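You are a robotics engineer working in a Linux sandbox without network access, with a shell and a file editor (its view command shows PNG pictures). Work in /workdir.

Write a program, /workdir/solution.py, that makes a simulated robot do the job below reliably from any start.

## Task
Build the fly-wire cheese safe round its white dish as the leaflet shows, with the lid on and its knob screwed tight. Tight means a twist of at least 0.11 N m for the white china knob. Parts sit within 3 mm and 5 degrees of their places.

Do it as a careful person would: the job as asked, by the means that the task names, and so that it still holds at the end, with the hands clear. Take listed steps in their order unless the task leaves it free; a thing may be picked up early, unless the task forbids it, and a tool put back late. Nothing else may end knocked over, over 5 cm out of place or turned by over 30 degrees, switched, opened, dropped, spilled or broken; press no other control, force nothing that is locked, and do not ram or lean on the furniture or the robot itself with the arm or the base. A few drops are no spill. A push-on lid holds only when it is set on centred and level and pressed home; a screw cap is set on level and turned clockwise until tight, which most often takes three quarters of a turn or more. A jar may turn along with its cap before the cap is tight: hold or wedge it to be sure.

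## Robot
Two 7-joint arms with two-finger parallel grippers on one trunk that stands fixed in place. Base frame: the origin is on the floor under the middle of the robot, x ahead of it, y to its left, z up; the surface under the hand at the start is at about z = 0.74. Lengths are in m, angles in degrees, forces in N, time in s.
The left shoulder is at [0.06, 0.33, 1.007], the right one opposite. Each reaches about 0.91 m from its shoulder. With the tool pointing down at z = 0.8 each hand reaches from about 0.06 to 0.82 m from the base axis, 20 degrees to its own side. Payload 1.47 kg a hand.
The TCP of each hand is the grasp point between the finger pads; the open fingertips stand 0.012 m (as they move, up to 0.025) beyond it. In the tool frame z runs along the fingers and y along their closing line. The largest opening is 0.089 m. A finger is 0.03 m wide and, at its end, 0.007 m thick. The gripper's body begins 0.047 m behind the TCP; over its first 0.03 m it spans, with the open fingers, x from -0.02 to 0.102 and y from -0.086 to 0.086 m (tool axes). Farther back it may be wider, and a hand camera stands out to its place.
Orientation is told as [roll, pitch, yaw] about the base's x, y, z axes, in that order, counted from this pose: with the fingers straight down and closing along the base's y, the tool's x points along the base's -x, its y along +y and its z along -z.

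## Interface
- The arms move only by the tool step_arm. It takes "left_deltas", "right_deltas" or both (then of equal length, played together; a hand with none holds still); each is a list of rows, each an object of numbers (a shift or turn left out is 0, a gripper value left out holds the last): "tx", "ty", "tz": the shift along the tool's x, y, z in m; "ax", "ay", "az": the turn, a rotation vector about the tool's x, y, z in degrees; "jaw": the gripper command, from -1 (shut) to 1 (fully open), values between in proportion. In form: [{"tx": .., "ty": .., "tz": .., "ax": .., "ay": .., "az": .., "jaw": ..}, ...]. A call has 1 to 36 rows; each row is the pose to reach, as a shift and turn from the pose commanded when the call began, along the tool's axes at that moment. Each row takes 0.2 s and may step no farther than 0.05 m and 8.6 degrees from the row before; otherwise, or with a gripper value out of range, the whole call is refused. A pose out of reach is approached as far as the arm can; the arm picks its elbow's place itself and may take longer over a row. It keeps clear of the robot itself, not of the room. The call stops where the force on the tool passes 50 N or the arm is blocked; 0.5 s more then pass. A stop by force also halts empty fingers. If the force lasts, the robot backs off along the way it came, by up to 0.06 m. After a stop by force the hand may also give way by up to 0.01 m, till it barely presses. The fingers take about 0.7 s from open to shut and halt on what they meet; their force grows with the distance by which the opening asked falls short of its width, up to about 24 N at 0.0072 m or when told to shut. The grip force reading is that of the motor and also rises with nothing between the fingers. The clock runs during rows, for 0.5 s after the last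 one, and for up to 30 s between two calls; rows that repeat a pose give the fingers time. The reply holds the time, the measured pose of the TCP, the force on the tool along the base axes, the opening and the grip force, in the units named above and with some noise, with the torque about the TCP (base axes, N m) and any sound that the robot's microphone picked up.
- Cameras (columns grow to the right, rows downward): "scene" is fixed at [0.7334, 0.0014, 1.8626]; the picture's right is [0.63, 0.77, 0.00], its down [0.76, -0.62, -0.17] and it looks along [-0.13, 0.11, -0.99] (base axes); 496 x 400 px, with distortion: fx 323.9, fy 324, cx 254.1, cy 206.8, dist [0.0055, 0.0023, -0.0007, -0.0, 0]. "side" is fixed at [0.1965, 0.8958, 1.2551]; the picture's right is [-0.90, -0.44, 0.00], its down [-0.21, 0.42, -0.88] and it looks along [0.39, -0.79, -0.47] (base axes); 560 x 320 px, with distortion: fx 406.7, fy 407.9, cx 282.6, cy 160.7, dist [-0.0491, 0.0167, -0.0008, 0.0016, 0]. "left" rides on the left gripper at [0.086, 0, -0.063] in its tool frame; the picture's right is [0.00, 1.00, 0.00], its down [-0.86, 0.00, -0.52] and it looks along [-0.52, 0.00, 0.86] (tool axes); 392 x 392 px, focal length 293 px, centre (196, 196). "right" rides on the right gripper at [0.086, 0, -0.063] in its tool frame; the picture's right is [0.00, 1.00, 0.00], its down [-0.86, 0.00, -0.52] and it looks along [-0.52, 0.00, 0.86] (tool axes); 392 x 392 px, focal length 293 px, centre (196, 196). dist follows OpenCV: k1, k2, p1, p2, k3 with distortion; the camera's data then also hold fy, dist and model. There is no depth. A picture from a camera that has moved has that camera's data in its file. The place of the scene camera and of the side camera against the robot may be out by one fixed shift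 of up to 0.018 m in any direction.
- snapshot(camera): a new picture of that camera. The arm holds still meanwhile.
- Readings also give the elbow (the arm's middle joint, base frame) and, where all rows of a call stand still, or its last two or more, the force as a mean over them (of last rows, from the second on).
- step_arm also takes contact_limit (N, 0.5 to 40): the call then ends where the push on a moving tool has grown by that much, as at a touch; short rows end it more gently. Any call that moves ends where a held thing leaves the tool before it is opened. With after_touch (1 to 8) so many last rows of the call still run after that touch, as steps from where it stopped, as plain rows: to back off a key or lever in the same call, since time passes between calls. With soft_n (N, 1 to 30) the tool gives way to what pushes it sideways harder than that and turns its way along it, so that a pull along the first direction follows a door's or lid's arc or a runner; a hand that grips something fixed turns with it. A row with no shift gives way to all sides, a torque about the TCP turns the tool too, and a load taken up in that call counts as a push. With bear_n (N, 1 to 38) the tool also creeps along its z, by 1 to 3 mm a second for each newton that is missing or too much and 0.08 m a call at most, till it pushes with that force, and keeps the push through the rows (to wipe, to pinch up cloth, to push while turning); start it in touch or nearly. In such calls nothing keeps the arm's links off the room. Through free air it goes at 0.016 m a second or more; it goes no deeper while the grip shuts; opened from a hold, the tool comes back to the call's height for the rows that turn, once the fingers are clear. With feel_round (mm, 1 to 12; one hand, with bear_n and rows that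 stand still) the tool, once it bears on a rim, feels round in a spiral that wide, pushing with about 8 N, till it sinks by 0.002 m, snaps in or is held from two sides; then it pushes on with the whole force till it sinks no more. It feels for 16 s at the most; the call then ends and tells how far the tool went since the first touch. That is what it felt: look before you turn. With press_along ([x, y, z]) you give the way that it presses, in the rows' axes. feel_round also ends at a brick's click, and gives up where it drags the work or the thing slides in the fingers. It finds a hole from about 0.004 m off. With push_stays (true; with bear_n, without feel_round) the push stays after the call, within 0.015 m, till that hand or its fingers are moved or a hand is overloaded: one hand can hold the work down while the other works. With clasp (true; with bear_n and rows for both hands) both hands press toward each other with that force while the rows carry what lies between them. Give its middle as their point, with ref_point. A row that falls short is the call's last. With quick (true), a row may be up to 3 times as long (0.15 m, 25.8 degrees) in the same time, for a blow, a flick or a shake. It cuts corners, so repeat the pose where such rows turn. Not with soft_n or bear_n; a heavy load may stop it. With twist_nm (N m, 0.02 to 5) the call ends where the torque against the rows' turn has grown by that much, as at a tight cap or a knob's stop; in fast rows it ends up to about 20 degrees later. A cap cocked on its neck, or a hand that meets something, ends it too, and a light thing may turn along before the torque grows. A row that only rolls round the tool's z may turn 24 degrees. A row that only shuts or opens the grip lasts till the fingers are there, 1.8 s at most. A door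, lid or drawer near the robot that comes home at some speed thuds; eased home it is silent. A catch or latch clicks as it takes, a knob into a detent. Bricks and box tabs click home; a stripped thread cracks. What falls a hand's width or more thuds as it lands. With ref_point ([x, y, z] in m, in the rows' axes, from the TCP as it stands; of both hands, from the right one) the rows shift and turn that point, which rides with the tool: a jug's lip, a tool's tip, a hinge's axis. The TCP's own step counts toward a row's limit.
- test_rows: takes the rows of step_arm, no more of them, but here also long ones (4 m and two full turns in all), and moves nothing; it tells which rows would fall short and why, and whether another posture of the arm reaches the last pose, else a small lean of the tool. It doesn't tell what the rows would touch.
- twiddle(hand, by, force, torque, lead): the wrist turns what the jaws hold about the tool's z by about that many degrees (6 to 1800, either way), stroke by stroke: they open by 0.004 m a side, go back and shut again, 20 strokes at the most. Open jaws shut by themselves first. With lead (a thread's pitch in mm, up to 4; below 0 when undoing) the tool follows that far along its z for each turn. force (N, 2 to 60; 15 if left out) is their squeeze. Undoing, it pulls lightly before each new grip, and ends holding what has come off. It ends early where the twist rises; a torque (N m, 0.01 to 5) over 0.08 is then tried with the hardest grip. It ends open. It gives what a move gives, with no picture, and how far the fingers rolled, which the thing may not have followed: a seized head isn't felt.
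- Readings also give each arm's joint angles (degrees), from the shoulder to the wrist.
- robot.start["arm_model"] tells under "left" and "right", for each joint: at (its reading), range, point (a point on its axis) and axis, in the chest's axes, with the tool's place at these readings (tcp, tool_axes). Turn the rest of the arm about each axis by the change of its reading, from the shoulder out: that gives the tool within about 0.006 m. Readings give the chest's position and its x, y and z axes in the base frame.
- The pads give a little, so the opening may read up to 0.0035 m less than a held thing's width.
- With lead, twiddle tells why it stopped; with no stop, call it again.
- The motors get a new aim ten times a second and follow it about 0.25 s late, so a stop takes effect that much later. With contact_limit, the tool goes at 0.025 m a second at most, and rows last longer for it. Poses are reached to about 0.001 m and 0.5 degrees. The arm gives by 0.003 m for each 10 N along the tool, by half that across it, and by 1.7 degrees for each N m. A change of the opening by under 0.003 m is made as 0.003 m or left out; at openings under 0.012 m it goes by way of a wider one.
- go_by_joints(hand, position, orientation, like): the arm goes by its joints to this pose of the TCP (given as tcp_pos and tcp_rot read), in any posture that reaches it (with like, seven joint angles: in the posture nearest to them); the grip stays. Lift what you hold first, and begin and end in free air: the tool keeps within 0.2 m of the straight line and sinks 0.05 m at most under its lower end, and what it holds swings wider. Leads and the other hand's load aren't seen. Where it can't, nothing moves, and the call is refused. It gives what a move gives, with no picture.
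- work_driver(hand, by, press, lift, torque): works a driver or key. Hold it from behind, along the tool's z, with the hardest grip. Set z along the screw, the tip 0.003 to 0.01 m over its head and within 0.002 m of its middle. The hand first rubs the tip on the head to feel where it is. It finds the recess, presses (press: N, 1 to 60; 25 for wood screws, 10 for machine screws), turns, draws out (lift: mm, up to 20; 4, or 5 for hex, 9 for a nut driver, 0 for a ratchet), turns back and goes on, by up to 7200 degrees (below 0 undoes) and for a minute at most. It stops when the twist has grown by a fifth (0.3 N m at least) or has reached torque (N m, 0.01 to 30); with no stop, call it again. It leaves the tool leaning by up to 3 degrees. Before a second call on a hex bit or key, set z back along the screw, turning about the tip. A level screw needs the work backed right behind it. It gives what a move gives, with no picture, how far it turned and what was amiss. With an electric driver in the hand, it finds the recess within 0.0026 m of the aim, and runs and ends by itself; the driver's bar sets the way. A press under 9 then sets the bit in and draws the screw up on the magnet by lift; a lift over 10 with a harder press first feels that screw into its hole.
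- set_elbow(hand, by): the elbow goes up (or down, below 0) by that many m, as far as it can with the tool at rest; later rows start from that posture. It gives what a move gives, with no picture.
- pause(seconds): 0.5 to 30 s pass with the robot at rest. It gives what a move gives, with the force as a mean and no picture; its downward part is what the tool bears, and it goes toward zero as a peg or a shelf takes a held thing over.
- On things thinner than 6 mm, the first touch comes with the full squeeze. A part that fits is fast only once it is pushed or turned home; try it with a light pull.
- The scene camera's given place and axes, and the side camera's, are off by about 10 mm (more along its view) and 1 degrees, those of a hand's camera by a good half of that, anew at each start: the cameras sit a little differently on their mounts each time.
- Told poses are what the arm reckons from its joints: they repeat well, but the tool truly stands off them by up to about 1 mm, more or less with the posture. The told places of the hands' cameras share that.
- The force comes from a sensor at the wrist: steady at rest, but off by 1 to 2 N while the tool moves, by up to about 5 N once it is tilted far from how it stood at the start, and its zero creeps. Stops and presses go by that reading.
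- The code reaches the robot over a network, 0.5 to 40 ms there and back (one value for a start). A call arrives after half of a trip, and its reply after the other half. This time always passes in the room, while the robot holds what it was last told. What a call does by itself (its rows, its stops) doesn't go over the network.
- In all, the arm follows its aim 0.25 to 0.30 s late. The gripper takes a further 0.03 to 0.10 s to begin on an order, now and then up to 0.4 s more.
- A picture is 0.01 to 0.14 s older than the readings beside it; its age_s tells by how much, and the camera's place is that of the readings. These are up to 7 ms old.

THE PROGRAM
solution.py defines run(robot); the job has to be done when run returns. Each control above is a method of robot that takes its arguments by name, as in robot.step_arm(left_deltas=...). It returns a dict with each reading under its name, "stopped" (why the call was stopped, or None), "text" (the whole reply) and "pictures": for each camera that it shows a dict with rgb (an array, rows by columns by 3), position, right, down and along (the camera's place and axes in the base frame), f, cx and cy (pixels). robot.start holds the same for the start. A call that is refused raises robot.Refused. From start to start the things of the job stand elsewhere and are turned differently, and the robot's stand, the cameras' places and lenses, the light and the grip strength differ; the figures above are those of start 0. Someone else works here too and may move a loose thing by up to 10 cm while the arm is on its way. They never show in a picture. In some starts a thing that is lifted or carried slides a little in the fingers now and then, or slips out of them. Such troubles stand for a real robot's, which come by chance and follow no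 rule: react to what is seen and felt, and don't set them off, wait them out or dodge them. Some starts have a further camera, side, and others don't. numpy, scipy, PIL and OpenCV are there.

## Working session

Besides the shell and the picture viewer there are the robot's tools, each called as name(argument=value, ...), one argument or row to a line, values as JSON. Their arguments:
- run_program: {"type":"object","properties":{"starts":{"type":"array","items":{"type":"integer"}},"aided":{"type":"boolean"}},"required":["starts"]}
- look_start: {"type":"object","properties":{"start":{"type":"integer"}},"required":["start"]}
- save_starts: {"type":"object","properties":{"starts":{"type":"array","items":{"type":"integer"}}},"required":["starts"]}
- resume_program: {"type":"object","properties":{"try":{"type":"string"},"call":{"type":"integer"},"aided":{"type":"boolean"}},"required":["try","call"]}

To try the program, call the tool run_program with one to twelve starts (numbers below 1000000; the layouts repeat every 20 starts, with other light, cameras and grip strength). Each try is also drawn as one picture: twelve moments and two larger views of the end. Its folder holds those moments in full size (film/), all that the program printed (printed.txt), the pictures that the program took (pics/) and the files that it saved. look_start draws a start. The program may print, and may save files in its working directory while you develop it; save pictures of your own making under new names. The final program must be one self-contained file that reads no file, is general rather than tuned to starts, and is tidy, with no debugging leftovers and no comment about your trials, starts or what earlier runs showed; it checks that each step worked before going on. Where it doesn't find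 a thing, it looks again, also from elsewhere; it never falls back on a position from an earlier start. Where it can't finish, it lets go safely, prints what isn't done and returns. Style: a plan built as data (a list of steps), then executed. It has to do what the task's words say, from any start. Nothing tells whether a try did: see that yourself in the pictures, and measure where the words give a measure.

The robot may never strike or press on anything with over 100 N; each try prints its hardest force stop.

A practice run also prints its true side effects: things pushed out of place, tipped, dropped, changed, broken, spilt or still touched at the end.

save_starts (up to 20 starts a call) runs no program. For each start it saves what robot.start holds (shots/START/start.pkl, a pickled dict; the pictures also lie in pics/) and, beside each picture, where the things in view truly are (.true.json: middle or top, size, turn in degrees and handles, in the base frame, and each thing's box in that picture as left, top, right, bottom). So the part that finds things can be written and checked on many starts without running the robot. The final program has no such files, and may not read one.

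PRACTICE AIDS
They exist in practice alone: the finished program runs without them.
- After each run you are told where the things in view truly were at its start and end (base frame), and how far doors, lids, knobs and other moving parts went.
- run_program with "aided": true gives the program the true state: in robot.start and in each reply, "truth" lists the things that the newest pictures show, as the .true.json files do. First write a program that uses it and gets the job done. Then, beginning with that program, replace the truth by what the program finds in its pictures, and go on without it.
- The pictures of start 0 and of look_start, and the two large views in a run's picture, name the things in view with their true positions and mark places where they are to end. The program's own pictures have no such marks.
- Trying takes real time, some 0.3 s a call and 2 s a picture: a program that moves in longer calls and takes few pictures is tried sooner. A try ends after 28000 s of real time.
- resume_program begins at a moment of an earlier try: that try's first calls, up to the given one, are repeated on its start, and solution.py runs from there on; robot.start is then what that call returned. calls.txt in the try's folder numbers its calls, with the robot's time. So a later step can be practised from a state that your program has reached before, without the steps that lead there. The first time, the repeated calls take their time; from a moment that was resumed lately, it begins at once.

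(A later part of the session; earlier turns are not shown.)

```bash
cd /workdir && cat src/80_skills.py
```

```text
# ---------------------------------------------------------------------------------------- skills

def drive(scene, arm, joints):
    """Takes an arm to a posture by a clear way, and minds what it holds."""
    if np.abs(arm.joints - joints).max() > 1:
        for posture in route(scene, arm, joints):
            arm.swing(posture)
            check_hold(scene, arm)


def park(scene, arm):
    drive(scene, arm, arm.parking)


def travel(scene, arm, tool):
    """Takes an arm to a pose of its tool, with the other arm out of the way."""
    joints, spare = solve(arm.side, tool)
    if spare[0] < 0:
        raise Trouble(f"a place is out of the {arm.side} arm's reach")
    park(scene, scene.other(arm))
    if apart(arm.place, tool)[0] < 0.012 and np.abs(arm.joints - joints[0]).max() < 15:
        arm.slide(tool)
    else:
        drive(scene, arm, joints[0])


def held(scene, arm):
    return next((thing for thing in scene.things if thing.holder is arm), None)


def lose(thing):
    """Notes that a part has fallen; it is to be looked for on the table."""
    thing.seat = None
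    thing.put(None, pose(*thing.place[:2, 3], TABLE, yaw_of(thing.place)))


def check_hold(scene, arm):
    thing = held(scene, arm)
    if thing and arm.opening < HANDLING[thing.kind].width - 0.004:
        lose(thing)
        raise Trouble(f"the {thing.kind} has slipped out of the fingers")


def survey_pictures(scene, arm, shift=(0.0, 0.0)):
    out, pictures = np.sign(SHOULDERS[arm.side][1]), []
    if not held(scene, arm):
        arm.jaws(WIDEST)
    for x, y, heading, slant in ((0.6, 0.28, 0, -5), (0.55, 0.05, -90, 0), (0.55, 0.27, 90, 0)):
        travel(scene, arm, view_pose(MOUNT, (x + shift[0], (y + shift[1]) * out, TABLE), 0.55, heading * out, slant))
        pictures.append(scene.look(arm))
    return pictures


def survey(scene):
    """Looks over the table with both hands, again from elsewhere if need be, till all things are found."""
    for shift in ((0.0, 0.0), (-0.1, -0.03), (-0.02, 0.05)):
        views = [survey_pictures(scene, arm, shift) for arm in scene.arms]
        if not scene.calibrated:
            for pictures in views:
                scene.calibrate(pictures)
            scene.search(sum(views, []), roughly=True)
            for pictures in views:
                scene.calibrate(pictures, [scene.one(kind) for kind in ("base", "frame", "lid")])
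            scene.calibrated = True
            turn_parking_outward(scene)
        missing = scene.search(sum(views, []))
        if not missing:
            return
    raise Trouble("not found: " + ", ".join(missing))


def turn_parking_outward(scene):
    """Has each arm wait as far to its own side as the wall lets it."""
    for arm in scene.arms:
        postures = np.array([(heading, *PARKING[1:]) for heading in range(-30, 1, 5)], float)
        gaps = Obstacles(scene.room()).gaps(*arm_balls(arm.side, postures, hand_balls(WIDEST)))
        arm.parking = postures[np.argmax(np.minimum(gaps, 0.05))]


def observe(scene, arm, thing):
    """Looks at a thing and measures it with all that it stands together with."""
    picture = scene.look(arm)
    if not scene.confirm([picture], thing.root, ON_TABLE):
        raise Trouble(f"the {thing.root.kind} is not where it was")
    return picture


def find_grooves(scene, picture, post):
    """Turns a post's pose by the quarter turn that best explains the picture."""
    start, scores = post.local, []
    for yaw in QUARTERS:
        post.local = start @ pose(yaw=yaw)
        fit = scene.measure([picture], post, [0.0005, 0.0005, 0, 1, 0, 0], search=False)
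        scores.append(fit.merit)
    post.local = start @ pose(yaw=QUARTERS[np.argmax(scores)])


def take(scene, thing, chooser):
    """Grips a thing as `chooser` proposes, once a close look has shown it to be where it is expected."""
    how = HANDLING[thing.kind]
    for _ in range(5):
        cost, arm, grip = chooser()
        if not np.isfinite(cost):
            raise Trouble(f"no grip was found for the {thing.kind}")
        expected = thing.place
        arm.jaws(how.opening)
        travel(scene, arm, expected @ grip @ pose(z=-VIEW_BACK))
        picture = observe(scene, arm, thing)
        if thing.kind == "post":
            find_grooves(scene, picture, thing)
        if np.less(apart(expected, thing.place), (0.005, 4)).all():
            break
    else:
        raise Trouble(f"the {thing.kind} keeps showing elsewhere")
    tool = thing.place @ grip
    arm.slide(tool @ pose(z=-0.04))
    if arm.slide(tool, 0.004, contact_limit=8):
        arm.jaws(0)
        if abs(arm.opening - how.width) < 0.003:
            return arm, grip
        arm.jaws(how.opening)
    arm.slide(tool @ pose(z=-VIEW_BACK))
    raise Trouble(f"the {thing.kind} was not gripped")


def pick_up(scene, thing, goals, upright=False):
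    arm, grip = take(scene, thing, lambda: choose(scene, thing, goals(), upright))
    miss = inverse(arm.place) @ thing.place @ grip
    thing.holder, thing.local = arm, pose(miss[0, 3], 0, miss[2, 3], pitch=pitch_of(miss)) @ inverse(grip)
    arm.slide(shifted(arm.aim, LIFT * UP), 0.006)
    check_hold(scene, arm)


def let_go(arm, thing, holder, place):
    arm.jaws(HANDLING[thing.kind].opening)
    thing.put(holder, place)
    arm.slide(arm.aim @ pose(z=-VIEW_BACK), 0.01)


def measure_in_hand(scene, picture, thing):
    """Measures how far a part has slid and swung in the fingers; tells whether it was seen."""
    how = HANDLING[thing.kind]
    pinch = pose(z=how.depth, pitch=pitch_of(-thing.local))
    seen = scene.confirm([picture], thing, how.slack, pinch, drops=(0.006, 0.012, 0.018), sure=0.4)
    if seen and thing.kind == "panel":
        find_toe(picture, thing)
    return seen


def find_toe(picture, panel):
    """Swings a held panel's pose till its near lower corner lies where its green ends in the picture."""
    end = np.sign(panel.local[0, 0]) * PANEL_HALF
    hinge, angles = pose(0.85 * end, 0, PANEL_HEIGHT), np.sign(end) * np.arange(6, -6, -0.05)
    swings = np.array([hinge @ pose(pitch=angle) @ inverse(hinge) for angle in angles])
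    toes = np.array([(end, y, BEVEL, 1) for y in (-0.001, 0, 0.001)]) @ (panel.place @ swings).transpose(0, 2, 1)
    red, green, _ = sample(picture.rgb.astype(np.float32), picture.project(toes[..., :3])).mean(1).T + 3
    redness = np.log(red / green) - np.median(np.log(red / green)[:20])
    if redness.max() > 0.12:
        beyond = redness[np.argmax(redness > 0.12):][:14].max()
        panel.local = panel.local @ swings[np.argmax(redness > beyond / 2)]


def line_up(scene, thing, guides, close):
    """Measures, in one picture, a held part and the things that it meets first on the way into its seat."""
    arm, root = thing.holder, guides[0].root
    check_hold(scene, arm)
    picture = scene.look(arm)
    if not (close or scene.confirm([picture], root, ON_TABLE) or scene.confirm([picture], root, ON_TABLE, by=guides)):
        raise Trouble(f"the {root.kind} is not where it was")
    if not measure_in_hand(scene, picture, thing):
        raise Trouble(f"the {thing.kind} is not seen as it should lie in the fingers")
    scene.confirm([picture], root, [0.001, 0.001, 0, 0, 0, 0], by=guides, widths=(0, 1))


def lower(arm, thing, goal, entry):
    """Lowers a held thing till it rests; tells how far above the goal that is."""
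    for height, step, limit in ((max(entry - 0.01, -0.008), 0.002, 3), (-0.008, 0.004, 5)):
        for _ in range(3):
            above = thing.place[2, 3] - goal[2, 3]
            if arm.slide(shifted(arm.aim, (height - above) * UP), step, contact_limit=limit):
                break
            now = thing.place[2, 3] - goal[2, 3]
            if now < 0.002 or above - now < 0.0007:
                return now
    return thing.place[2, 3] - goal[2, 3]


def insert(scene, thing, holder, seats, entry):
    """Brings a held part over the easiest of some seats, lines it up by sight, lowers it home and lets go."""
    arm = thing.holder
    costs = seat_costs(scene, arm, thing, holder.place @ seats, thing.local[None], entry)[:, 0]
    if not np.isfinite(costs.min()):
        raise Trouble(f"the {thing.kind}'s seat is out of reach with this grip")
    local, home, guides = seats[costs.argmin()], min(entry / 2, 0.007), [holder]
    if holder.kind == "base" and thing.kind in ("panel", "frame"):
        guides = [post for post in scene.all("post") if np.linalg.norm((post.local - local)[:2, 3]) < 0.11]

    def over(height):
        return shifted(holder.place @ local, (entry + height) * UP) @ inverse(thing.local)

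    for _ in range(4):
        travel(scene, arm, lookout(scene, thing, over(HOVER), guides))
        line_up(scene, thing, guides, close=False)
        arm.slide(over(0.02), 0.015)
        arm.slide(over(0.005), 0.005, contact_limit=5)
        line_up(scene, thing, guides, close=True)
        arm.slide(over(0.003))
        above = lower(arm, thing, holder.place @ local, entry)
        if above > home and thing.kind in ("post", "frame", "knob"):
            arm.bear(8, feel_round=3)
            above = thing.place[2, 3] - (holder.place @ local)[2, 3]
        if above < home:
            return let_go(arm, thing, holder, holder.place @ local)
        arm.slide(shifted(arm.aim, (entry + HOVER - above) * UP), 0.006)
    raise Trouble(f"the {thing.kind} does not go into its seat")


def looks_at(scene, arm, thing):
    """Pictures of a thing: from where the arm is, and then from two other sides."""
    yield scene.look(arm)
    middle, headings = thing.shape.corners(thing.place).mean((0, 1)), np.arange(0, 360, 30)
    views = np.array([view_pose(arm.mount, middle, 0.24, heading, 35) for heading in headings])
    costs = effort(arm, [views], arm.opening, scene.obstacles(arm))
    for _ in range(2):
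        if np.isfinite(costs.min()):
            travel(scene, arm, views[costs.argmin()])
            yield scene.look(arm)
            costs[np.cos(np.radians(headings - headings[costs.argmin()])) > 0.6] = np.inf


def check_seated(scene, arm, thing):
    """Measures a part that has just been let go; it has to lie at its seat."""
    local, found = thing.local, None
    for picture in looks_at(scene, arm, thing):
        if scene.confirm([picture], thing.root, ON_TABLE) and scene.confirm([picture], thing, IN_SEAT):
            found, thing.local = thing.local, local
            if np.less(apart(found, local), (0.003, 4)).all():
                if thing.kind in ("dish", "frame", "lid"):
                    thing.local = pose(*found[:2, 3], local[2, 3], yaw_of(found))
                return
    if found is None:
        lose(thing)
        raise Trouble(f"the {thing.kind} is not in its seat")
    thing.local = found
    raise Trouble(f"the {thing.kind} does not lie as it should")


def set_down(scene, thing, spots):
    """Sets a held part on the table at the first of these spots that its arm can serve."""
    arm = thing.holder
    for spot in spots:
        goals = np.array([spot @ pose(yaw=yaw) for yaw in QUARTERS])
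        costs = seat_costs(scene, arm, thing, goals, thing.local[None], 0.0)[:, 0]
        if np.isfinite(costs.min()):
            goal = goals[costs.argmin()]
            travel(scene, arm, shifted(goal, HOVER * UP) @ inverse(thing.local))
            measure_in_hand(scene, scene.look(arm), thing)
            arm.slide(shifted(goal, 0.015 * UP) @ inverse(thing.local))
            if lower(arm, thing, goal, 0.0) > 0.008:
                arm.slide(shifted(arm.aim, LIFT * UP), 0.006)
                raise Trouble(f"something is in the way under the {thing.kind}")
            return let_go(arm, thing, None, goal)
    raise Trouble(f"no free spot was found for the {thing.kind}")


def put_back(scene, thing):
    """Puts a held part into a free slot of its rack, or else on the table near where it first lay."""
    if thing.rack:
        taken = [other.local for other in scene.all(thing.kind) if other.holder is thing.rack]
        slots = [slot for slot in SLOTS[thing.kind] if all(apart(slot, other)[0] > 0.01 for other in taken)]
        insert(scene, thing, thing.rack, np.array([slot @ pose(yaw=yaw) for slot in slots for yaw in (0, 180)]), RACK_ENTRY)
    else:
        set_down(scene, thing, free_spots(scene, thing, scene.homes[thing]))


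def shove(scene, handle, place):
    """Slides what `handle` stands in, or is, to another place on the table."""
    root = handle.root
    arm, _ = take(scene, handle, lambda: shove_grip(scene, handle, place))
    offset = inverse(root.place) @ arm.aim
    if handle is root:
        arm.slide(shifted(arm.aim, 0.003 * UP), 0.002)
    arm.slide(shifted(place, 0.003 * UP * (handle is root)) @ offset, 0.006, 2.0, contact_limit=20)
    root.local = pose(*(arm.place @ inverse(offset))[:2, 3], TABLE, yaw_of(arm.place @ inverse(offset)))
    if handle is root:
        arm.slide(shifted(arm.aim, -0.003 * UP), 0.002)
    let_go(arm, handle, handle.holder, handle.place)
    observe(scene, arm, root)


def shove_grip(scene, handle, place):
    return choose(scene, handle, [place @ inverse(handle.root.place) @ handle.place], upright=True, sliding=True)
```

```bash
cd /workdir && cat src/90_plan.py
```

```text
# ----------------------------------------------------------------------------------------- steps

STROKE, THREAD, TIGHT = 260, 0.001, 0.18


def bring_base_near(scene):
    """Slides the empty base to where its seats are easy to reach, if that is worth it."""
    base, movable = scene.one("base"), [scene.one(kind) for kind in ("frame", "lid", "knob", "dish")]
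    places, costs, in_the_way = slides(scene, base, np.arange(-9, 10) * 0.02, (0, -15, 15, -30, 30), movable)
    for i in np.argsort(costs + ease_of_building(scene, places))[:10]:
        if np.allclose(places[i], base.place):
            return
        if np.isfinite(shove_grip(scene, base, places[i])[0]):
            for thing in in_the_way[i]:
                set_aside(scene, thing, [(base.shape, place) for place in between(base.place, places[i], (0.5, 1))])
            return shove(scene, base, places[i])


def bring_panels_near(scene):
    """Draws the panel rack a little nearer if its farthest panel is hard to reach."""
    rack, how = scene.one("panel_rack"), HANDLING["panel"]
    panels = nearest_first([panel for panel in scene.all("panel") if panel.holder is rack])
    if not panels or min(grip_costs(scene, arm, panels[-1]).min() for arm in scene.arms) < 2.5:
        return
    places, costs, _ = slides(scene, rack, np.arange(-8, 9) * 0.005, (0, -8, 8, -15, 15, -22, 22))
    tools = (places @ panels[-1].local)[:, None] @ how.grips
    reach = [effort(arm, [tools @ pose(z=-VIEW_BACK), pose(z=LIFT) @ tools]) for arm in scene.arms]
    costs += 3 * np.min(reach + how.costs, (0, 2))
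    costs[~np.less([apart(place, scene.homes[rack]) for place in places], (0.043, 23)).all(1)] = np.inf
    if np.isfinite(costs.min()) and not np.allclose(places[costs.argmin()], rack.place):
        shove(scene, panels[0], places[costs.argmin()])


def nearest_first(things):
    return sorted(things, key=lambda thing: min(np.linalg.norm(at - thing.place[:3, 3]) for at in SHOULDERS.values()))


def set_aside(scene, thing, reserved=(), serves=lambda: True):
    """Moves a part to a free spot on the table that `serves`."""
    start = thing.local
    for spot in free_spots(scene, thing, start, reserved):
        thing.local = spot
        good, thing.local = serves(), start
        goals = np.array([spot @ pose(yaw=yaw) for yaw in QUARTERS])
        if good and np.isfinite(choose(scene, thing, goals)[0]):
            pick_up(scene, thing, lambda: goals)
            return set_down(scene, thing, [spot])
    raise Trouble(f"no free spot was found for the {thing.kind}")


def fetch(scene, thing, goals, upright):
    """Picks a thing up for its goals; if no grip serves at both ends, it is first set down nearer."""
    def serves():
        return np.isfinite(choose(scene, thing, goals(), upright)[0])

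    if thing.holder is None and not serves():
        set_aside(scene, thing, serves=serves)
    pick_up(scene, thing, goals, upright)


def fit_part(scene, kind):
    """Puts the next part of a kind into the farthest of its free seats."""
    how = HANDLING[kind]
    holder = scene.one(how.holder)
    loose = nearest_first([thing for thing in scene.all(kind) if thing.seat is None])
    thing = next((thing for thing in loose if thing.holder is not thing.rack), loose[0])
    shoulder = min(SHOULDERS.values(), key=lambda shoulder: np.linalg.norm(shoulder - thing.place[:3, 3]))
    seat = max(free_seats(scene, kind), key=lambda i: np.linalg.norm((holder.place @ how.seats[i])[:3, 3] - shoulder))
    fetch(scene, thing, lambda: holder.place @ how.seats[seat] @ how.turns, upright=kind == "knob")
    arm = thing.holder
    insert(scene, thing, holder, how.seats[seat] @ how.turns, how.entry)
    check_seated(scene, arm, thing)
    thing.seat = seat


def screw_knob(scene):
    """Turns the knob down its stud, stroke by stroke, and then tight."""
    knob, how = scene.one("knob"), HANDLING["knob"]

    def wound_back():
        costs = [np.median(grip_costs(scene, arm, knob)[how.upright]) for arm in scene.arms]
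        arm, grip = scene.arms[np.argmin(costs)], how.grips[how.upright][0]
        wrist = SENSES[arm.side][6] * solve(arm.side, knob.place @ grip)[0][0, 6]
        return min(costs), arm, grip @ pose(yaw=-STROKE / 2 - wrist)

    arm, grip = take(scene, knob, wound_back)
    arm.roll(90, 15, bear_n=3, twist_nm=0.1)
    tight = False
    for _ in range(14):
        free = arm.roll(STROKE / 2 - arm.wrist, 10, 0.0007, twist_nm=0.06)
        sunk = (arm.wrist + STROKE / 2) / 360 * THREAD
        knob.local = shifted(knob.local, -min(sunk, knob.local[2, 3] - BOSS_TOP) * UP)
        tight = not free and tighten(arm)
        if tight:
            break
        arm.jaws(0.042)
        arm.roll(-STROKE / 2 - arm.wrist, 22)
        arm.slide(knob.place @ grip)
        arm.jaws(0)
    let_go(arm, knob, knob.holder, knob.place)
    if not tight:
        raise Trouble("the knob has not come tight")
    check_seated(scene, arm, knob)


def tighten(arm):
    """Turns on in small steps; tells whether the twist has come to that of a tight knob."""
    twists = [0.0]
    while arm.wrist < 160 and len(twists) < 25 and min(twists[-2:]) < TIGHT:
        arm.play([{"az": 1.0}] + [{"az": 2.0}] * 3, arm.aim @ pose(yaw=2))
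        twists.append(arm.torque[2])
    return min(twists[-2:]) >= TIGHT


def clear_hands(scene):
    for arm in scene.arms:
        park(scene, arm)


def empty_hands(scene):
    """Puts back what the hands hold; where that fails, it first looks over the table."""
    for thing in filter(None, [held(scene, arm) for arm in scene.arms]):
        try:
            put_back(scene, thing)
        except Trouble:
            survey(scene)
            if isinstance(thing.holder, Arm):
                put_back(scene, thing)


def let_go_safely(scene):
    empty_hands(scene)
    clear_hands(scene)


PLAN = [
    ("find the parts", survey),
    ("bring the panels within reach", bring_panels_near),
    ("set the base within reach", bring_base_near),
    ("put the dish into the recess", fit_part, "dish"),
    *[(f"stand post {number} in the base", fit_part, "post") for number in range(1, 5)],
    ("see that the panels are still within reach", bring_panels_near),
    *[(f"slide panel {number} into the grooves", fit_part, "panel") for number in range(1, 5)],
    ("set the top frame on the pegs", fit_part, "frame"),
    ("put the lid on", fit_part, "lid"),
    ("set the knob on its stud", fit_part, "knob"),
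    ("screw the knob tight", screw_knob),
    ("take the hands clear", clear_hands),
]


def carry_out(robot, scene, title, action, *arguments, attempts=4):
    """Does a step; after a trouble it empties the hands, looks round and tries again. Tells if it is done."""
    for attempt in range(attempts):
        try:
            if attempt and action is not survey:
                empty_hands(scene)
                survey(scene)
            action(scene, *arguments)
            return True
        except (Trouble, robot.Refused) as trouble:
            print(f"{title}: {trouble}")
    return False


def run(robot):
    scene = Scene(robot)
    for number, step in enumerate(PLAN):
        if not carry_out(robot, scene, *step):
            carry_out(robot, scene, "let go safely", let_go_safely, attempts=2)
            print("Not done: " + "; ".join(title for title, *_ in PLAN[number:]))
            return
    print("The cheese safe is built and its knob is tight.")
```

```bash
cd /workdir && cat src/00_head.py src/50_arm.py src/60_scene.py
```

```text
"""Builds the fly-wire cheese safe: dish, four posts, four panels, top frame, lid and knob.

Things are found by their colours and then measured by fitting their edges to the pictures of the
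hand cameras. Grips and ways are chosen for reach and clearance. Lengths are in m, angles in degrees.
"""
from itertools import product

import cv2
import numpy as np
from scipy.spatial.transform import Rotation

TABLE = 0.74
UP = np.array([0.0, 0.0, 1.0])


class Trouble(Exception):
    """A step has not worked."""


# ---------------------------------------------------------------------------------------- poses

def pose(x=0.0, y=0.0, z=0.0, yaw=0.0, pitch=0.0, roll=0.0):
    """The 4 x 4 matrix of a shift and of turns about x, y and z."""
    (cy, cp, cr), (sy, sp, sr) = (f(np.radians([yaw, pitch, roll])) for f in (np.cos, np.sin))
    return np.array([[cy * cp, cy * sp * sr - sy * cr, cy * sp * cr + sy * sr, x],
                     [sy * cp, sy * sp * sr + cy * cr, sy * sp * cr - cy * sr, y],
                     [-sp, cp * sr, cp * cr, z],
                     [0.0, 0.0, 0.0, 1.0]])


def inverse(m):
    out = np.eye(4)
    out[:3, :3] = m[:3, :3].T
    out[:3, 3] = -m[:3, :3].T @ m[:3, 3]
    return out


def carry(m, points):
    return np.asarray(points) @ m[:3, :3].T + m[:3, 3]


def shifted(m, by):
    out = m.copy()
    out[:3, 3] += by
    return out


def unit(v):
    return v / np.maximum(np.linalg.norm(v, axis=-1, keepdims=True), 1e-12)


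def yaw_of(m):
    return np.degrees(np.arctan2(m[1, 0], m[0, 0]))


def pitch_of(m):
    return np.degrees(np.arctan2(m[0, 2], m[2, 2]))


def lean_of(m):
    return np.degrees(np.arccos(np.clip(m[2, 2], -1, 1)))


def apart(a, b):
    """The distance and the angle between two poses."""
    cosine = (np.trace(a[:3, :3].T @ b[:3, :3]) - 1) / 2
    return np.linalg.norm(a[:3, 3] - b[:3, 3]), np.degrees(np.arccos(np.clip(cosine, -1, 1)))


def spread(low, high, step):
    return np.linspace(low, high, max(2, int(np.ceil(abs(high - low) / step)) + 1))
# ------------------------------------------------------------------------------------------ arms

class Arm:
    """One arm: its readings, the pose that it was last told to take and its camera's place on the tool."""

    def __init__(self, robot, side):
        self.robot, self.side, self.mount = robot, side, MOUNT
        self.parking = np.array(PARKING, float)
        self.read(robot.start)
        self.aim = self.place

    def read(self, reply):
        roll, pitch, yaw = reply[self.side + "_tcp_rot"]
        self.place = pose(*reply[self.side + "_tcp_pos"], yaw, pitch, roll) @ DOWN
        self.joints, self.force, self.torque = (np.array(reply[f"{self.side}_{name}"], float)
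                                                for name in ("joint angles", "contact_force", "wrist_torque"))
        self.opening, self.stopped = reply[self.side + "_opening"], reply.get("stopped")

    @property
    def wrist(self):
        """The last joint's angle, counted about the tool's z."""
        return SENSES[self.side][6] * self.joints[6]

    def play(self, rows, goal, **options):
        """Plays rows that lead to `goal`; tells whether they ran to their end."""
        self.read(self.robot.step_arm(**{self.side + "_deltas": rows}, **options))
        arrived = not self.stopped and "bear_n" not in options and apart(self.place, goal)[0] < 0.005
        self.aim = goal if arrived else self.place
        return arrived

    def slide(self, goal, step=0.02, turn=6.0, **options):
        """Moves straight to a pose; tells whether it got there."""
        way = inverse(self.aim) @ goal
        twist = Rotation.from_matrix(way[:3, :3]).as_rotvec(degrees=True)
        count = int(np.clip(np.ceil(max(np.linalg.norm(way[:3, 3]) / step, np.linalg.norm(twist) / turn)), 1, 36))
        rows = [dict(zip(("tx", "ty", "tz", "ax", "ay", "az"), map(float, np.r_[way[:3, 3], twist] * (i + 1) / count)))
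                for i in range(count)]
        return self.play(rows, goal, **options)

    def roll(self, angle, step, sink=0.0, **options):
        """Turns about the tool's z while it advances along it."""
        count = max(1, int(np.ceil(abs(angle) / step)))
        rows = [{"az": float(angle * (i + 1) / count), "tz": float(sink * (i + 1) / count)} for i in range(count)]
        return self.play(rows, self.aim @ pose(z=sink, yaw=angle), **options)

    def bear(self, force, **options):
        """Presses straight down."""
        self.play([{}] * 8, self.aim, bear_n=force, press_along=(-self.aim[2, :3]).tolist(), **options)

    def swing(self, joints):
        """Goes to a posture by the joints or, where that is refused, along the same way in rows."""
        goal = link_frames(self.side, joints)[-1][0]
        angles = Rotation.from_matrix((goal @ DOWN)[:3, :3]).as_euler("xyz", degrees=True)
        for _ in range(3):
            try:
                self.read(self.robot.go_by_joints(hand=self.side, position=goal[:3, 3].tolist(),
                                                  orientation=angles.tolist(), like=list(map(float, joints))))
            except self.robot.Refused:
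                for tool in link_frames(self.side, np.linspace(self.joints, joints, 8))[-1][1:]:
                    self.slide(tool)
                    if self.stopped:
                        break
            self.aim = self.place if self.stopped else goal
            if self.stopped:
                raise Trouble(f"the {self.side} arm was stopped on its way")
            if np.abs(self.joints - joints).max() < 15:
                break

    def jaws(self, opening):
        self.play([{"jaw": float(np.clip(2 * opening / WIDEST - 1, -1, 1))}] * 2, self.aim)

    def rest(self, seconds=0.5):
        self.read(self.robot.pause(seconds=seconds))

    def snapshot(self):
        self.rest()
        return self.robot.snapshot(camera=self.side)["pictures"][self.side]
# --------------------------------------------------------------------------------- what is known

class Thing:
    """A thing and its pose on what holds it: another thing, an arm or, with None, the table."""

    def __init__(self, kind, holder=None, local=None):
        self.kind, self.shape, self.holder, self.local = kind, SHAPES[kind], holder, local
        self.rack, self.seat = holder, None

    @property
    def place(self):
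        return self.local if self.holder is None else self.holder.place @ self.local

    def put(self, holder, place):
        self.holder, self.local = holder, place if holder is None else inverse(holder.place) @ place

    def chain(self):
        """This thing and what bears it, down to an arm or None."""
        return [self] + (self.holder.chain() if isinstance(self.holder, Thing) else [self.holder])

    @property
    def root(self):
        return self.chain()[-2]


def pairs(things, origin=np.eye(4)):
    return [(thing.shape, inverse(origin) @ thing.place) for thing in things]


# What stands on the table, in the order of the search, and the turn after which it looks the same.
KIT = {"base": 90, "frame": 90, "lid": 90, "panel_rack": 180, "post_rack": 180, "leaflet": 36, "dish": 0, "knob": 0}
ON_TABLE = np.array([0.003, 0.003, 0, 1.5, 0, 0])
IN_SEAT = np.array([0.001, 0.001, 0.0015, 1, 1, 1])


class Scene:
    """The arms, the things and the wall, as far as they are known."""

    def __init__(self, robot):
        self.arms = [Arm(robot, side) for side in ("left", "right")]
        self.things = [Thing(kind) for kind in KIT]
        for kind, slots in SLOTS.items():
            self.things += [Thing(kind, self.one(kind + "_rack"), slot) for slot in slots]
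        self.table, self.wall, self.homes, self.calibrated = None, -1.0, {}, False

    def all(self, kind):
        return [thing for thing in self.things if thing.kind == kind]

    def one(self, kind):
        return self.all(kind)[0]

    def group(self, holder):
        """A thing with all that it bears, or all that an arm holds."""
        return [thing for thing in self.things if holder in thing.chain()]

    def standing(self, without=()):
        return [thing for thing in self.group(None) if thing.root.local is not None and thing not in without]

    def other(self, arm):
        return self.arms[1 - self.arms.index(arm)]

    def room(self):
        """The table and the wall beside it, with the switch on the wall."""
        room = Shape("table").block(0.5, 1.0, TABLE - 0.5, TABLE - 0.003, x=0.7)
        room.block(1.5, 0.2, 0, 2, y=self.wall - 0.2).block(1.5, 0.2, 1.08, 1.22, y=self.wall - 0.185)
        return [(room, np.eye(4))]

    def obstacles(self, arm, without=()):
        other, body = self.other(arm), Shape("white")
        middles, radii = arm_balls(other.side, other.parking, hand_balls(WIDEST))
        for (x, y, z), radius in zip(middles[0][radii > 0.02], radii[radii > 0.02]):
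            body.block(radius, radius, z - radius, z + radius, x, y)
        return Obstacles(pairs(self.standing(without)) + self.room() + [(body, np.eye(4))])

    def riders(self, arm):
        """Balls that fill the hand and what it holds, even if that slides down a little, in the tool's frame."""
        balls = [hand_balls(arm.opening)]
        for (shape, place), sag in product(pairs(self.group(arm), arm.place), (0, 0.01)):
            points = carry(place @ pose(z=-sag), shape.skeleton())
            balls.append(np.c_[points, np.zeros(len(points))])
        return np.concatenate(balls)

    def look(self, arm):
        return Picture(arm.snapshot(), arm, self.group(arm))

    def cover(self, pictures, without):
        return {picture: pairs(self.standing(without)) + picture.hand(without) for picture in pictures}

    def measure(self, pictures, thing, doubt, pivot=None, search=True, by=None):
        """Fits a thing by moving it about `pivot` (in its holder's frame); it is judged `by` all that it bears."""
        judged, doubt = by or self.group(thing), np.asarray(doubt, float)
        pivot, rest = (thing.local, np.eye(4)) if pivot is None else (pivot, inverse(pivot) @ thing.local)

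        def layout(x):
            move = np.zeros(6)
            move[doubt > 0] = x
            thing.local = pivot @ pose(*move) @ rest
            return [(picture, picture.camera, *pair) for pair in pairs(judged) for picture in pictures]

        fit = Fit(layout, doubt[doubt > 0], self.cover(pictures, judged), search)
        layout(fit.x)
        return fit

    def confirm(self, pictures, thing, doubt, pivot=None, by=None, widths=(0, 1, 3), drops=(), sure=0.55):
        """Measures a thing, near its pose, more widely and lower by `drops`; if it is not there, it keeps its pose."""
        start, best, found = thing.local, sure, None
        for width, drop in [(width, 0.0) for width in widths] + [(1, drop) for drop in drops]:
            if best < 0.95:
                thing.local = start @ pose(z=-drop)
                fit = self.measure(pictures, thing, max(width, 1) * np.asarray(doubt), pivot, width > 0, by)
                if fit.support > best + 0.015 * width + 2 * drop and fit.count > 12:
                    best, found = fit.support, thing.local
        thing.local = start if found is None else found
        return found is not None

    def stands(self, pictures, thing):
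        """Measures a thing on the table in the pictures of the nearer arm, or else in those of the other."""
        arms = sorted(self.arms, key=lambda arm: np.linalg.norm(SHOULDERS[arm.side] - thing.place[:3, 3]))
        return any(self.confirm([p for p in pictures if p.arm is arm], thing, ON_TABLE) for arm in arms)

    def search(self, pictures, roughly=False):
        """Measures all that stands on the table, and finds what is not where it was; tells what is missing."""
        roots = [thing for thing in self.things if thing.holder is None]
        lost = [root for root in roots if root.local is None or not self.stands(pictures, root)]
        overview = Overview(pictures, pairs(thing for thing in self.standing() if thing.root not in lost))
        if self.table is None:
            self.table = GRID[overview.table].min(0)[:2], GRID[overview.table].max(0)[:2]
            self.wall = self.table[0][1] - 0.012
        missing = []
        for root in lost:
            before, half = root.local, KIT.get(root.kind, 360) / 2
            root.local = np.eye(4)
            yaws = np.arange(-half, half + 1, 3 if root.kind == "leaflet" else 6) + (0 if before is None else yaw_of(before))
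            for _, root.local in overview.candidates(pairs(self.group(root)), yaws):
                if roughly or root.kind == "leaflet" or self.stands(pictures, root):
                    overview.leave_out(pairs(self.group(root)))
                    self.homes[root] = root.local
                    break
            else:
                root.local = before
                if any(thing.kind in HANDLING for thing in self.group(root)):
                    missing.append(root.kind)
        return missing

    def calibrate(self, pictures, things=()):
        """Finds a camera's place on its tool from its pictures of the fingers and of flat things on the table."""
        arm, best = pictures[0].arm, None
        starts = [MOUNT @ pose(*shift) for shift in product((0, -0.006, 0.006), (0, -0.006, 0.006), (0, -0.008, 0.008))]
        doubt = [0.001, 0.001, 0.001] if things else [0.003, 0.003, 0.005]
        for start in [arm.mount] * 3 if things else starts:
            def layout(x):
                moved = [(thing.shape, thing.place @ pose(dx, dy, 0, yaw))
                         for thing, (dx, dy, yaw) in zip(things, x[6:].reshape(-1, 3))]
                return [(picture, picture.tool @ start @ pose(*x[:6]), *pair)
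                        for picture in pictures for pair in moved + [(picture.fingers, picture.tool)]]

            fit = Fit(layout, doubt + [0.4] * 3 + [0.003, 0.003, 2] * len(things), self.cover(pictures, things))
            if best is None or fit.merit > best.merit:
                best, arm.mount = fit, start @ pose(*fit.x[:6])
            if best.support > 0.85:
                return
            doubt = [2 * entry for entry in doubt] if things else doubt
        if best.support < 0.7:
            raise Trouble(f"the {arm.side} camera's pictures do not fit")
```

```bash
cd /workdir && cat src/20_vision.py src/30_search.py dev/dbg.py dev/mock.py dev/build.sh
```

```text
# ------------------------------------------------------------------------------------- pictures

class Picture:
    """A picture from the camera of an arm, with the things that the arm carried in it."""

    def __init__(self, data, arm, load=()):
        self.rgb, self.arm, self.tool = np.asarray(data["rgb"]), arm, arm.place
        self.focal, self.centre = data["f"], np.array([data["cx"], data["cy"]]) - 0.5
        self.fingers, self.load = finger_shape(arm.opening), {thing: thing.place for thing in load}
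        colours = cv2.cvtColor(self.rgb.astype(np.float32), cv2.COLOR_RGB2YCrCb) * np.float32([1, 2, 2])
        self.colours = cv2.GaussianBlur(colours, (0, 0), 0.7)
        steps = np.linalg.norm(self.colours[1:] - self.colours[:-1], axis=2)
        self.grain = max(1.0, float(np.median(steps)))

    @property
    def camera(self):
        return self.tool @ self.arm.mount

    def hand(self, without=()):
        """The fingers and their load, as (shape, pose) pairs."""
        return [(self.fingers, self.tool)] + [(t.shape, place) for t, place in self.load.items() if t not in without]

    def pixels(self, seen):
        """Where points given in the camera's frame show."""
        return seen[..., :2] / np.maximum(seen[..., 2:], 1e-3) * self.focal + self.centre

    def project(self, points):
        return self.pixels(carry(inverse(self.camera), points))

    def inside(self, pixels, border=2):
        return ((pixels > border) & (pixels < np.array(self.rgb.shape[1::-1]) - 1 - border)).all(-1)

    def edges(self, pixels, normals, reach):
        """Across lines, at half pixels out to `reach`: where the colour's steps lie, and how steep they are."""
        offsets = np.arange(-reach - 1, reach + 1.25, 0.5)
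        line = pixels[:, None] + normals[:, None] * offsets[:, None]
        along = (normals[:, ::-1] * (-1, 1))[:, None]
        runs = sum(sample(self.colours, line + k * along, cv2.INTER_CUBIC) for k in (-1.2, 0, 1.2)) / 3
        steep = np.linalg.norm(runs[:, 2:] - runs[:, :-2], axis=2) / self.grain
        left, middle, right = steep[:, :-2], steep[:, 1:-1], steep[:, 2:]
        exact = np.clip(0.25 * (left - right) / np.minimum(left - 2 * middle + right, -1e-6), -0.5, 0.5)
        return offsets[2:-2] + exact, middle * (middle >= right) * (middle > left)


def clearness(steep):
    return np.clip((steep - 1.3) / 2, 0, 1)


def sample(image, pixels, way=cv2.INTER_LINEAR):
    pixels = np.clip(pixels, -1e4, 1e4).astype(np.float32)
    return cv2.remap(image, pixels[..., 0], pixels[..., 1], way, borderMode=cv2.BORDER_REPLICATE)


def hidden(points, eye, things):
    """Which points lie behind the blocks of (shape, pose) pairs."""
    covered = np.zeros(len(points), bool)
    for shape, place in things:
        back = inverse(place)
        start = carry(back, points)
        way = carry(back, eye) - start
        way = np.where(np.abs(way) < 1e-9, 1e-9, way)[:, None]
        middle, half = shape.blocks[:, 0] - start[:, None], shape.blocks[:, 1] - 0.0006
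        a, b = (middle - half) / way, (middle + half) / way
        enter, leave = np.minimum(a, b).max(2), np.maximum(a, b).min(2)
        covered |= ((leave > np.maximum(enter, 0)) & (enter < 1)).any(1)
    return covered


class Fit:
    """Fits shapes to the edges in pictures.

    `layout(x)` gives a (picture, camera, shape, pose) row for each sight, and `doubt` tells how far
    each entry of x may be from zero. `cover` tells, for each picture, what else may hide something.
    """

    def __init__(self, layout, doubt, cover, search=True):
        self.layout, self.doubt, self.cover = layout, np.array(doubt, float), cover
        self.x = np.zeros(len(self.doubt))
        self.support, self.count, self.shares = 0.0, 0, []
        self.error = self.doubt.copy()
        for width in (1.0, 0.35) if search else ():
            self.scan(width)
        for reach in (3.0, 2.0, 1.5, 1.5):
            self.refine(reach)

    @property
    def merit(self):
        """By how many points the lines on edges outweigh those that are not."""
        return (self.support - 0.6) * self.count

    def lines(self):
        """The lines in view: picture, pixels, normals and how far each entry of x moves them."""
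        rows = self.layout(self.x)
        steps = [self.layout(self.x + step) for step in np.diag(self.doubt * 1e-3)]
        for i, (picture, camera, shape, place) in enumerate(rows):
            points, ways = shape.outline(carry(inverse(place), camera[:3, 3]), picture.focal)
            things = [(s, p) for other, _, s, p in rows if other is picture] + self.cover[picture]
            if shape is not picture.fingers:
                shown = ~hidden(carry(place, points), camera[:3, 3], [t for t in things if not (shape.hollow and t[0] is shape)])
                points, ways = points[shown], ways[shown]
            seen = inverse(camera) @ place
            shown = picture.inside(picture.pixels(carry(seen, points)), 3)
            points, ways = points[shown], ways[shown]
            pixels = picture.pixels(carry(seen, points))
            normals = unit(picture.pixels(carry(seen, points + 1e-4 * ways)) - pixels)[:, ::-1] * (-1, 1)
            moved = [picture.pixels(carry(inverse(step[i][1]) @ step[i][3], points)) for step in steps]
            yield picture, pixels, normals, np.array([((m - pixels) * normals).sum(1) for m in moved]).T * 1e3

    def scan(self, width):
        """Tries many values of x at once and keeps the one that lays most lines on edges."""
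        lines = [line for line in self.lines() if len(line[1])]
        if not lines:
            return
        slopes = np.concatenate([line[3] for line in lines]).astype(np.float32)
        reach = int(np.clip(2.5 * width * np.percentile(np.linalg.norm(slopes, axis=1), 90), 3, 60))
        steep = np.concatenate([picture.edges(pixels, normals, reach)[1] for picture, pixels, normals, _ in lines])
        pick = np.arange(0, len(steep), 1 + len(steep) // 400)
        marks = np.pad(clearness(steep[pick]) * (0.7 + 0.3 * steep[pick] / (steep[pick] + 6)), ((0, 0), (8, 8)))
        index = np.arange(marks.shape[1])
        random, now = np.random.default_rng(0), self.x / self.doubt
        best = np.zeros((1, len(now)))
        for size, blur in ((1.0, 0.06), (0.4, 0.035), (0.15, 0.02), (0.05, 0.01), (0.02, 0.005)):
            tries = random.normal(size=(4000, len(now))) * size * width + best[random.integers(len(best), size=4000)]
            tries = np.concatenate([best, tries]).astype(np.float32)
            bell = np.exp(-0.5 * ((index - index[:, None]) / max(1.2, 2 * blur * reach)) ** 2)
            near = np.minimum(marks @ bell, 1).astype(np.float32)
            at = np.clip(np.rint(2 * (tries @ slopes[pick].T + reach) + 8), 0, len(index) - 1).astype(int)
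            score = near[np.arange(len(pick)), at].mean(1) - 0.003 * ((tries + now) ** 2).sum(1)
            best = tries[np.argsort(-score)[:40]]
        self.x = self.x + best[0] * self.doubt

    def refine(self, reach):
        """Moves the lines onto the nearest edges, by robust least squares."""
        slopes, misses, found, owner = [], [], [], []
        for i, (picture, pixels, normals, slope) in enumerate(self.lines()):
            if len(pixels):
                offsets, steep = picture.edges(pixels, normals, reach)
                at = np.arange(len(pixels)), (np.sqrt(steep) * np.exp(-(offsets / (reach + 0.5)) ** 2)).argmax(1)
                misses.append(offsets[at])
                found.append(clearness(steep[at]))
                slopes.append(slope)
                owner.append(np.full(len(pixels), i))
        if not slopes:
            return
        slopes, misses, found, owner = map(np.concatenate, (slopes, misses, found, owner))
        now, step = self.x / self.doubt, np.zeros(len(self.x))
        for _ in range(6):
            weights = 2 * found / (1 + ((misses - slopes @ step) / (0.25 * reach)) ** 2)
            normal = slopes.T @ (weights[:, None] * slopes) + np.eye(len(step))
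            step = np.linalg.solve(normal, slopes.T @ (weights * misses) - now)
        self.x = self.x + step * self.doubt
        self.error = np.sqrt(np.diag(np.linalg.inv(normal))) * self.doubt
        good = found * (np.abs(misses - slopes @ step) < 0.8)
        self.support, self.count = good.mean(), len(good)
        self.shares = [(good[owner == i].sum() / max(1, (owner == i).sum()), (owner == i).sum())
                       for i in range(len(self.layout(self.x)))]
# ---------------------------------------------------------------------------- finding by colour

CELL = 0.004
GRID = np.stack(np.meshgrid(np.arange(0.15, 1.15, CELL), np.arange(-0.76, 0.76, CELL), TABLE, indexing="ij"), -1)[:, :, 0]
# Warmth, greenness and brightness against the table's, and how much each of them varies.
COLOURS = {"oak": ((0.42, 0.04, 0.0), (0.12, 0.06, 0.35)), "green": ((-0.06, 0.16, -0.1), (0.12, 0.06, 0.4)),
           "brown": ((0.23, 0.0, -0.4), (0.11, 0.05, 0.18)), "white": ((0.05, 0.0, 0.25), (0.06, 0.04, 0.12)),
           "paper": ((0.09, 0.0, 0.25), (0.05, 0.03, 0.15)), "table": ((0.0, 0.0, 0.0), (0.05, 0.03, 0.3))}


def tints(picture):
    """The warmth, greenness and brightness of each pixel against those of the table round it."""
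    red, green, blue = np.moveaxis(np.log(cv2.GaussianBlur(picture.rgb.astype(np.float32), (0, 0), 0.8) + 6), -1, 0)
    tint = np.stack([red - blue, green - (red + blue) / 2, (red + green + blue) / 3], -1)
    plain = tint[tint[..., 2] > np.percentile(tint[..., 2], 90) - 0.6]
    plain = plain[plain[:, 1] < np.percentile(plain[:, 1], 75)]
    tint -= np.median(plain[plain[:, 0] < np.percentile(plain[:, 0], 40)], axis=0)
    bare = (np.abs(tint) < (0.03, 0.03, 0.5)).all(-1).astype(np.float32)
    tint[..., 2] -= cv2.GaussianBlur(bare * tint[..., 2], (0, 0), 25) / (cv2.GaussianBlur(bare, (0, 0), 25) + 0.02)
    return tint


def uncovered(picture, things):
    """Which pixels show none of the (shape, pose) pairs."""
    mask = np.ones(picture.rgb.shape[:2], np.float32)
    for shape, place in list(things) + picture.hand():
        for corners in picture.project(shape.corners(place)):
            cv2.fillConvexPoly(mask, cv2.convexHull(np.clip(corners, -2000, 2000).astype(np.int32)), 0)
    return cv2.erode(mask, np.ones((5, 5)))


class Overview:
    """Maps of the table's colours from pictures taken high above it, without the things that are known."""

    def __init__(self, pictures, known=()):
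        self.views = [(picture, tints(picture), uncovered(picture, known)) for picture in pictures]
        self.table = np.ones(GRID.shape[:2], bool)
        bare = self.likeness("table") - 0.25
        for axis in (0, 1, 0):
            sums = np.r_[0, np.cumsum((bare * self.table.any(1 - axis, keepdims=True)).sum(axis))]
            end = np.argmax(sums - np.minimum.accumulate(sums))
            run = (np.arange(len(sums) - 1) >= sums[:end + 1].argmin()) & (np.arange(len(sums) - 1) < end)
            self.table = self.table.any(1 - axis, keepdims=True) & np.expand_dims(run, axis)

    def leave_out(self, things):
        self.views = [(picture, tint, mask * uncovered(picture, things)) for picture, tint, mask in self.views]

    def likeness(self, colour, height=0.0):
        """How well each cell, taken at a height over the table, matches a colour; 0 where it was not seen."""
        middle, width = map(np.float32, COLOURS[colour])
        total, weight = 0.0, 0.05
        for picture, tint, mask in self.views:
            pixels = picture.project(GRID + height * UP)
            seen = sample(mask, pixels) * picture.inside(pixels)
            total = total + seen * sample(np.exp(-0.5 * (((tint - middle) / width) ** 2).sum(-1)), pixels)
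            weight = weight + seen
        return (total / weight).astype(np.float32)

    def candidates(self, things, yaws, count=3):
        """The best (score, pose) pairs for a group of (shape, pose) pairs that stands on the table."""
        maps, best, best_yaw = {}, np.full(GRID.shape[:2], -1.0), np.zeros(GRID.shape[:2])
        for yaw in yaws:
            score = 0
            for layer, kernel in stencils([(shape, pose(yaw=yaw) @ place) for shape, place in things]).items():
                if layer not in maps:
                    maps[layer] = self.likeness(*layer)
                score = score + cv2.filter2D(maps[layer], -1, kernel, borderType=cv2.BORDER_CONSTANT)
            best_yaw[score > best] = yaw
            best = np.maximum(best, score)
        found, best = [], np.where(self.table, best, -1)
        for _ in range(count):
            at = np.unravel_index(best.argmax(), best.shape)
            found.append((best[at], pose(*GRID[at], best_yaw[at])))
            best[np.linalg.norm(GRID - GRID[at], axis=2) < 0.03] = -1
        return found


def stencils(things):
    """For each colour and height in a group's top view, a filter that weighs its patch against the brim round it."""
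    tops = sorted(((corners[:, 2].max(), shape.colour, corners[:, :2]) for shape, place in things
                   for corners in shape.corners(place)), key=lambda top: top[0])
    half = int(max(np.abs(outline).max() for _, _, outline in tops) / CELL) + 5
    layers, labels = [], np.full((2 * half + 1, 2 * half + 1), -1, np.int32)
    for height, colour, outline in tops:
        layer = colour, round(height / 0.015) * 0.015
        layers += [layer] * (layer not in layers)
        hull = cv2.convexHull(np.rint((outline[:, ::-1] / CELL + half) * 16).astype(np.int32))
        cv2.fillConvexPoly(labels, hull, layers.index(layer), shift=4)
    filters, total = {}, 0.0
    for i, layer in enumerate(layers):
        patch = labels == i
        alike = np.isin(labels, [j for j, other in enumerate(layers) if other[0] == layer[0]])
        brim = cv2.dilate(patch.astype(np.uint8), np.ones((9, 9))) * ~alike
        if brim.any() and layer[1] < 0.2:
            weight = min(patch.sum(), brim.sum())
            filters[layer], total = (patch / patch.sum() - brim / brim.sum()) * weight, total + weight
    return {layer: np.float32(kernel / total) for layer, kernel in filters.items()}
import pickle, time
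np.set_printoptions(precision=1, suppress=True, linewidth=200)
DBG = dict(n=0, t=0, truth={}, log=open('log.txt', 'w', buffering=1))
def say(*a): print(f"{DBG['t']:.0f}", *a, file=DBG['log'])
def p6(m): return np.r_[m[:3, 3] * 1e3, Rotation.from_matrix(m[:3, :3]).as_rotvec(degrees=True)]
_read = Arm.read
def read(self, r):
    _read(self, r); DBG['t'] = r['time']; self.reply = r
    snd = [l for l in r.get('text', '').split('\n') if 'sound' in l or 'heard' in l]
    if self.stopped or snd: say('   stop', self.side[0], str(self.stopped)[:70], self.place[:3, 3] * 1e3, 'F', self.force, *snd)
Arm.read = read
_look = Scene.look
def look(self, arm):
    p = _look(self, arm); DBG['n'] += 1; p.n = DBG['n']
    st = dict(rgb=p.rgb, f=p.focal, cx=p.centre[0] + .5, cy=p.centre[1] + .5, side=arm.side, tool=p.tool, opening=arm.opening, mount=arm.mount,
              things=[(t.kind, self.things.index(t.holder) if isinstance(t.holder, Thing) else t.holder and t.holder.side, t.local) for t in self.things])
    st['rgb'] = cv2.imencode('.png', p.rgb)[1]; pickle.dump(st, open(f"p{p.n:03d}.pkl", 'wb')); return p
Scene.look = look
_measure = Scene.measure
def measure(self, pictures, thing, doubt, pivot=None, search=True, by=None):
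    f = _measure(self, pictures, thing, doubt, pivot, search, by); d = np.asarray(doubt, float); x = np.zeros(6); x[d > 0] = f.x
    if thing.kind != 'leaflet': say(f"   p{pictures[0].n} {thing.kind}{'@hand' if isinstance(thing.holder, Arm) else '/' + by[0].kind if by else ''} {f.support:.2f}/{f.count}", (x * [1e3, 1e3, 1e3, 1, 1, 1])[d > 0],
        *([' '.join(f'{s:.1f}' for s, n in f.shares if n > 5)] if len(pictures) == 1 and len(f.shares) > 1 else []))
    return f
Scene.measure = measure
def traced(name, after=lambda r, *a: ''):
    fn = globals()[name]
    def w(*a, **k):
        try: r = fn(*a, **k)
        except Exception as e: say(' ', name, 'RAISED', repr(e)[:200]); raise
        say(' ', name, after(r, *a)); return r
    globals()[name] = w
traced('take', lambda r, sc, t, c: f"{t.kind} {r[0].side} tilt {180 - lean_of(r[1]):.0f} w={r[0].opening * 1e3:.1f} at {t.place[:2, 3] * 1e3} q={r[0].joints.round()}")
traced('lower', lambda r, arm, t, goal, e: f"above {r * 1e3:.1f} err {p6(inverse(goal) @ t.place)} F {arm.force}")
traced('shove', lambda r, sc, h, place: f"{h.root.kind} miss {p6(inverse(place) @ h.root.place)}")
traced('tighten', lambda r, arm: f"{r} wrist {arm.wrist:.0f} T {arm.torque * 100}")
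traced("insert"); traced('check_seated'); traced('survey')
_roll = Arm.roll
def roll(self, *a, **k):
    r = _roll(self, *a, **k); say('   roll', round(a[0]), r, f'wrist {self.wrist:.0f} z {self.place[2, 3] * 1e3:.1f} w {self.opening * 1e3:.1f}', 'F', self.force, 'T', self.torque * 100); return r
Arm.roll = roll
_init = Scene.__init__
def init(self, robot): _init(self, robot); DBG['scene'] = self
Scene.__init__ = init
_bear = Arm.bear
def bear(self, *a, **k):
    _bear(self, *a, **k); say('   bear', a, k, self.place[:3, 3] * 1e3, self.force)
Arm.bear = bear
def announce(title, action):
    def w(*a): say('==', title); return action(*a)
    return globals()['survey'] if action.__name__ == 'survey' else w
PLAN = [(t, announce(t, a), *r) for t, a, *r in PLAN]
"""Kinematic mock: the planner on the surveyed layouts, with perfect sight."""
from lib import *
import lib
SC=pickle.load(open('scenes.pkl','rb'))
class Refused(Exception): pass
def setq(a,q): a.joints=np.array(q,float); a.place=a.aim=link_frames(a.side,a.joints)[-1][0]
def play(a,rows,goal,**o):
    if 'jaw' in rows[0]:
        w=(rows[0]['jaw']+1)/2*WIDEST; a.opening=w if w>0 else CUR['width']; return True
    if len(rows)>1 and set(rows[0])=={'az','tz'}:
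        a.joints=a.joints+np.eye(7)[6]*SENSES[a.side][6]*rows[-1]['az']; a.place=a.aim=goal; CUR['turn']+=rows[-1]['az']>200; return CUR['turn']<9 or bool(a.joints.__setitem__(6,0))
    a.torque=np.array([0,0,.3])
    q,sp=solve(a.side,goal)
    if sp[0]<0: LOG.append(f'UNREACH{sp[0]:.3f}')
    if np.abs(q[0]-a.joints).max()>60 and CUR['turn']==0: LOG.append('JUMP')
    a.joints=q[0]; a.place=a.aim=goal; return True
def swing(a,q):
    sc=CUR['scene']; g=sc.obstacles(a).gaps(*arm_balls(a.side,np.linspace(a.joints,q,30),sc.riders(a)))
    if g.min()<0.004: LOG.append(f'<gap {g.min()*1e3:.0f} at {g.argmin()} {a.place[:3,3].round(2)}->{link_frames(a.side,q)[-1][0,:3,3].round(2)}>')
    CUR['gap']=min(CUR['gap'],g.min()); CUR['n']+=1; setq(a,q)
Arm.play=play; Arm.swing=swing
Scene.look=lambda *a:None; lib.line_up=lambda *a,**k:None; lib.observe=lambda *a:None; lib.measure_in_hand=lambda *a,**k:None; lib.check_seated=lambda *a:None; lib.survey=lambda *a:None
def grooves(scene,pic,post):
    T=min(CUR['T']['post'],key=lambda p:np.linalg.norm((p-post.place)[:2,3])); k=round((yaw_of(T)-yaw_of(post.place))/90); post.local=post.local@pose(yaw=90*k)
lib.find_grooves=grooves
_take=lib.take
def take(scene,thing,chooser):
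    CUR['width']=HANDLING[thing.kind].width; last=[]
    def ch(): last[:]=chooser(); return last
    arm,grip=_take(scene,thing,ch); t=180-lean_of(grip)
    LOG.append(f"{thing.kind[:2]}{arm.side[0].upper()}{last[0]:.1f}"+(f"/{t:.0f}" if t>1 and thing.kind!='dish' else '')); return arm,grip
lib.take=take
_sh=lib.shove
def shove(scene,h,place):
    d=(place-h.root.place)[:2,3]*100; LOG.append(f"[{d[0]:.0f},{d[1]:.0f},{(yaw_of(place)-yaw_of(h.root.place)+180)%360-180:.0f}]"); _sh(scene,h,place)
lib.shove=shove
def lower(arm,thing,goal,entry):
    arm.slide(shifted(arm.aim,(goal[2,3]-thing.place[2,3])*UP)); return 0
lib.lower=lower
LOG=[];CUR={}
def go(s,change=None):
    r=fake_robot(startof(s)); r.Refused=Refused; sc=Scene(r); LOG.clear(); CUR.update(scene=sc,gap=1,n=0,T=truth(s),turn=0); t0=time.time()
    for k,p in SC[s]['places'].items(): sc.one(k).local=p; sc.homes[sc.one(k)]=p
    sc.table,sc.wall=SC[s]['table'],SC[s]['wall']; turn_parking_outward(sc)
    for a in sc.arms: setq(a,a.parking)
    if change: change(sc)
    for title,action,*args in PLAN[1:]:
        try: action(sc,*args)
        except Trouble as e: LOG.append(f'FAIL {title}: {e}'); break
    print(s,f"park{sc.arms[1].parking[0]:.0f}",*LOG,f"gap {CUR['gap']*1e3:.0f} n{CUR['n']} {time.time()-t0:.0f}s",flush=True); return sc
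if __name__=='__main__':
    for s in map(int,sys.argv[1:]) if sys.argv[1:] else range(20): go(s)
#!/bin/bash
# usage: build.sh [experiment file]
cd /workdir; python3 - "$@" <<'PY'
import glob,sys,re
parts=[open(f).read().strip('\n') for f in sorted(glob.glob('src/*.py'))]+[open(f).read().strip('\n') for f in sys.argv[1:]]
open('solution.py','w').write('\n\n\n'.join(parts)+'\n')
PY
python3 -m py_compile solution.py && wc -l solution.py
```

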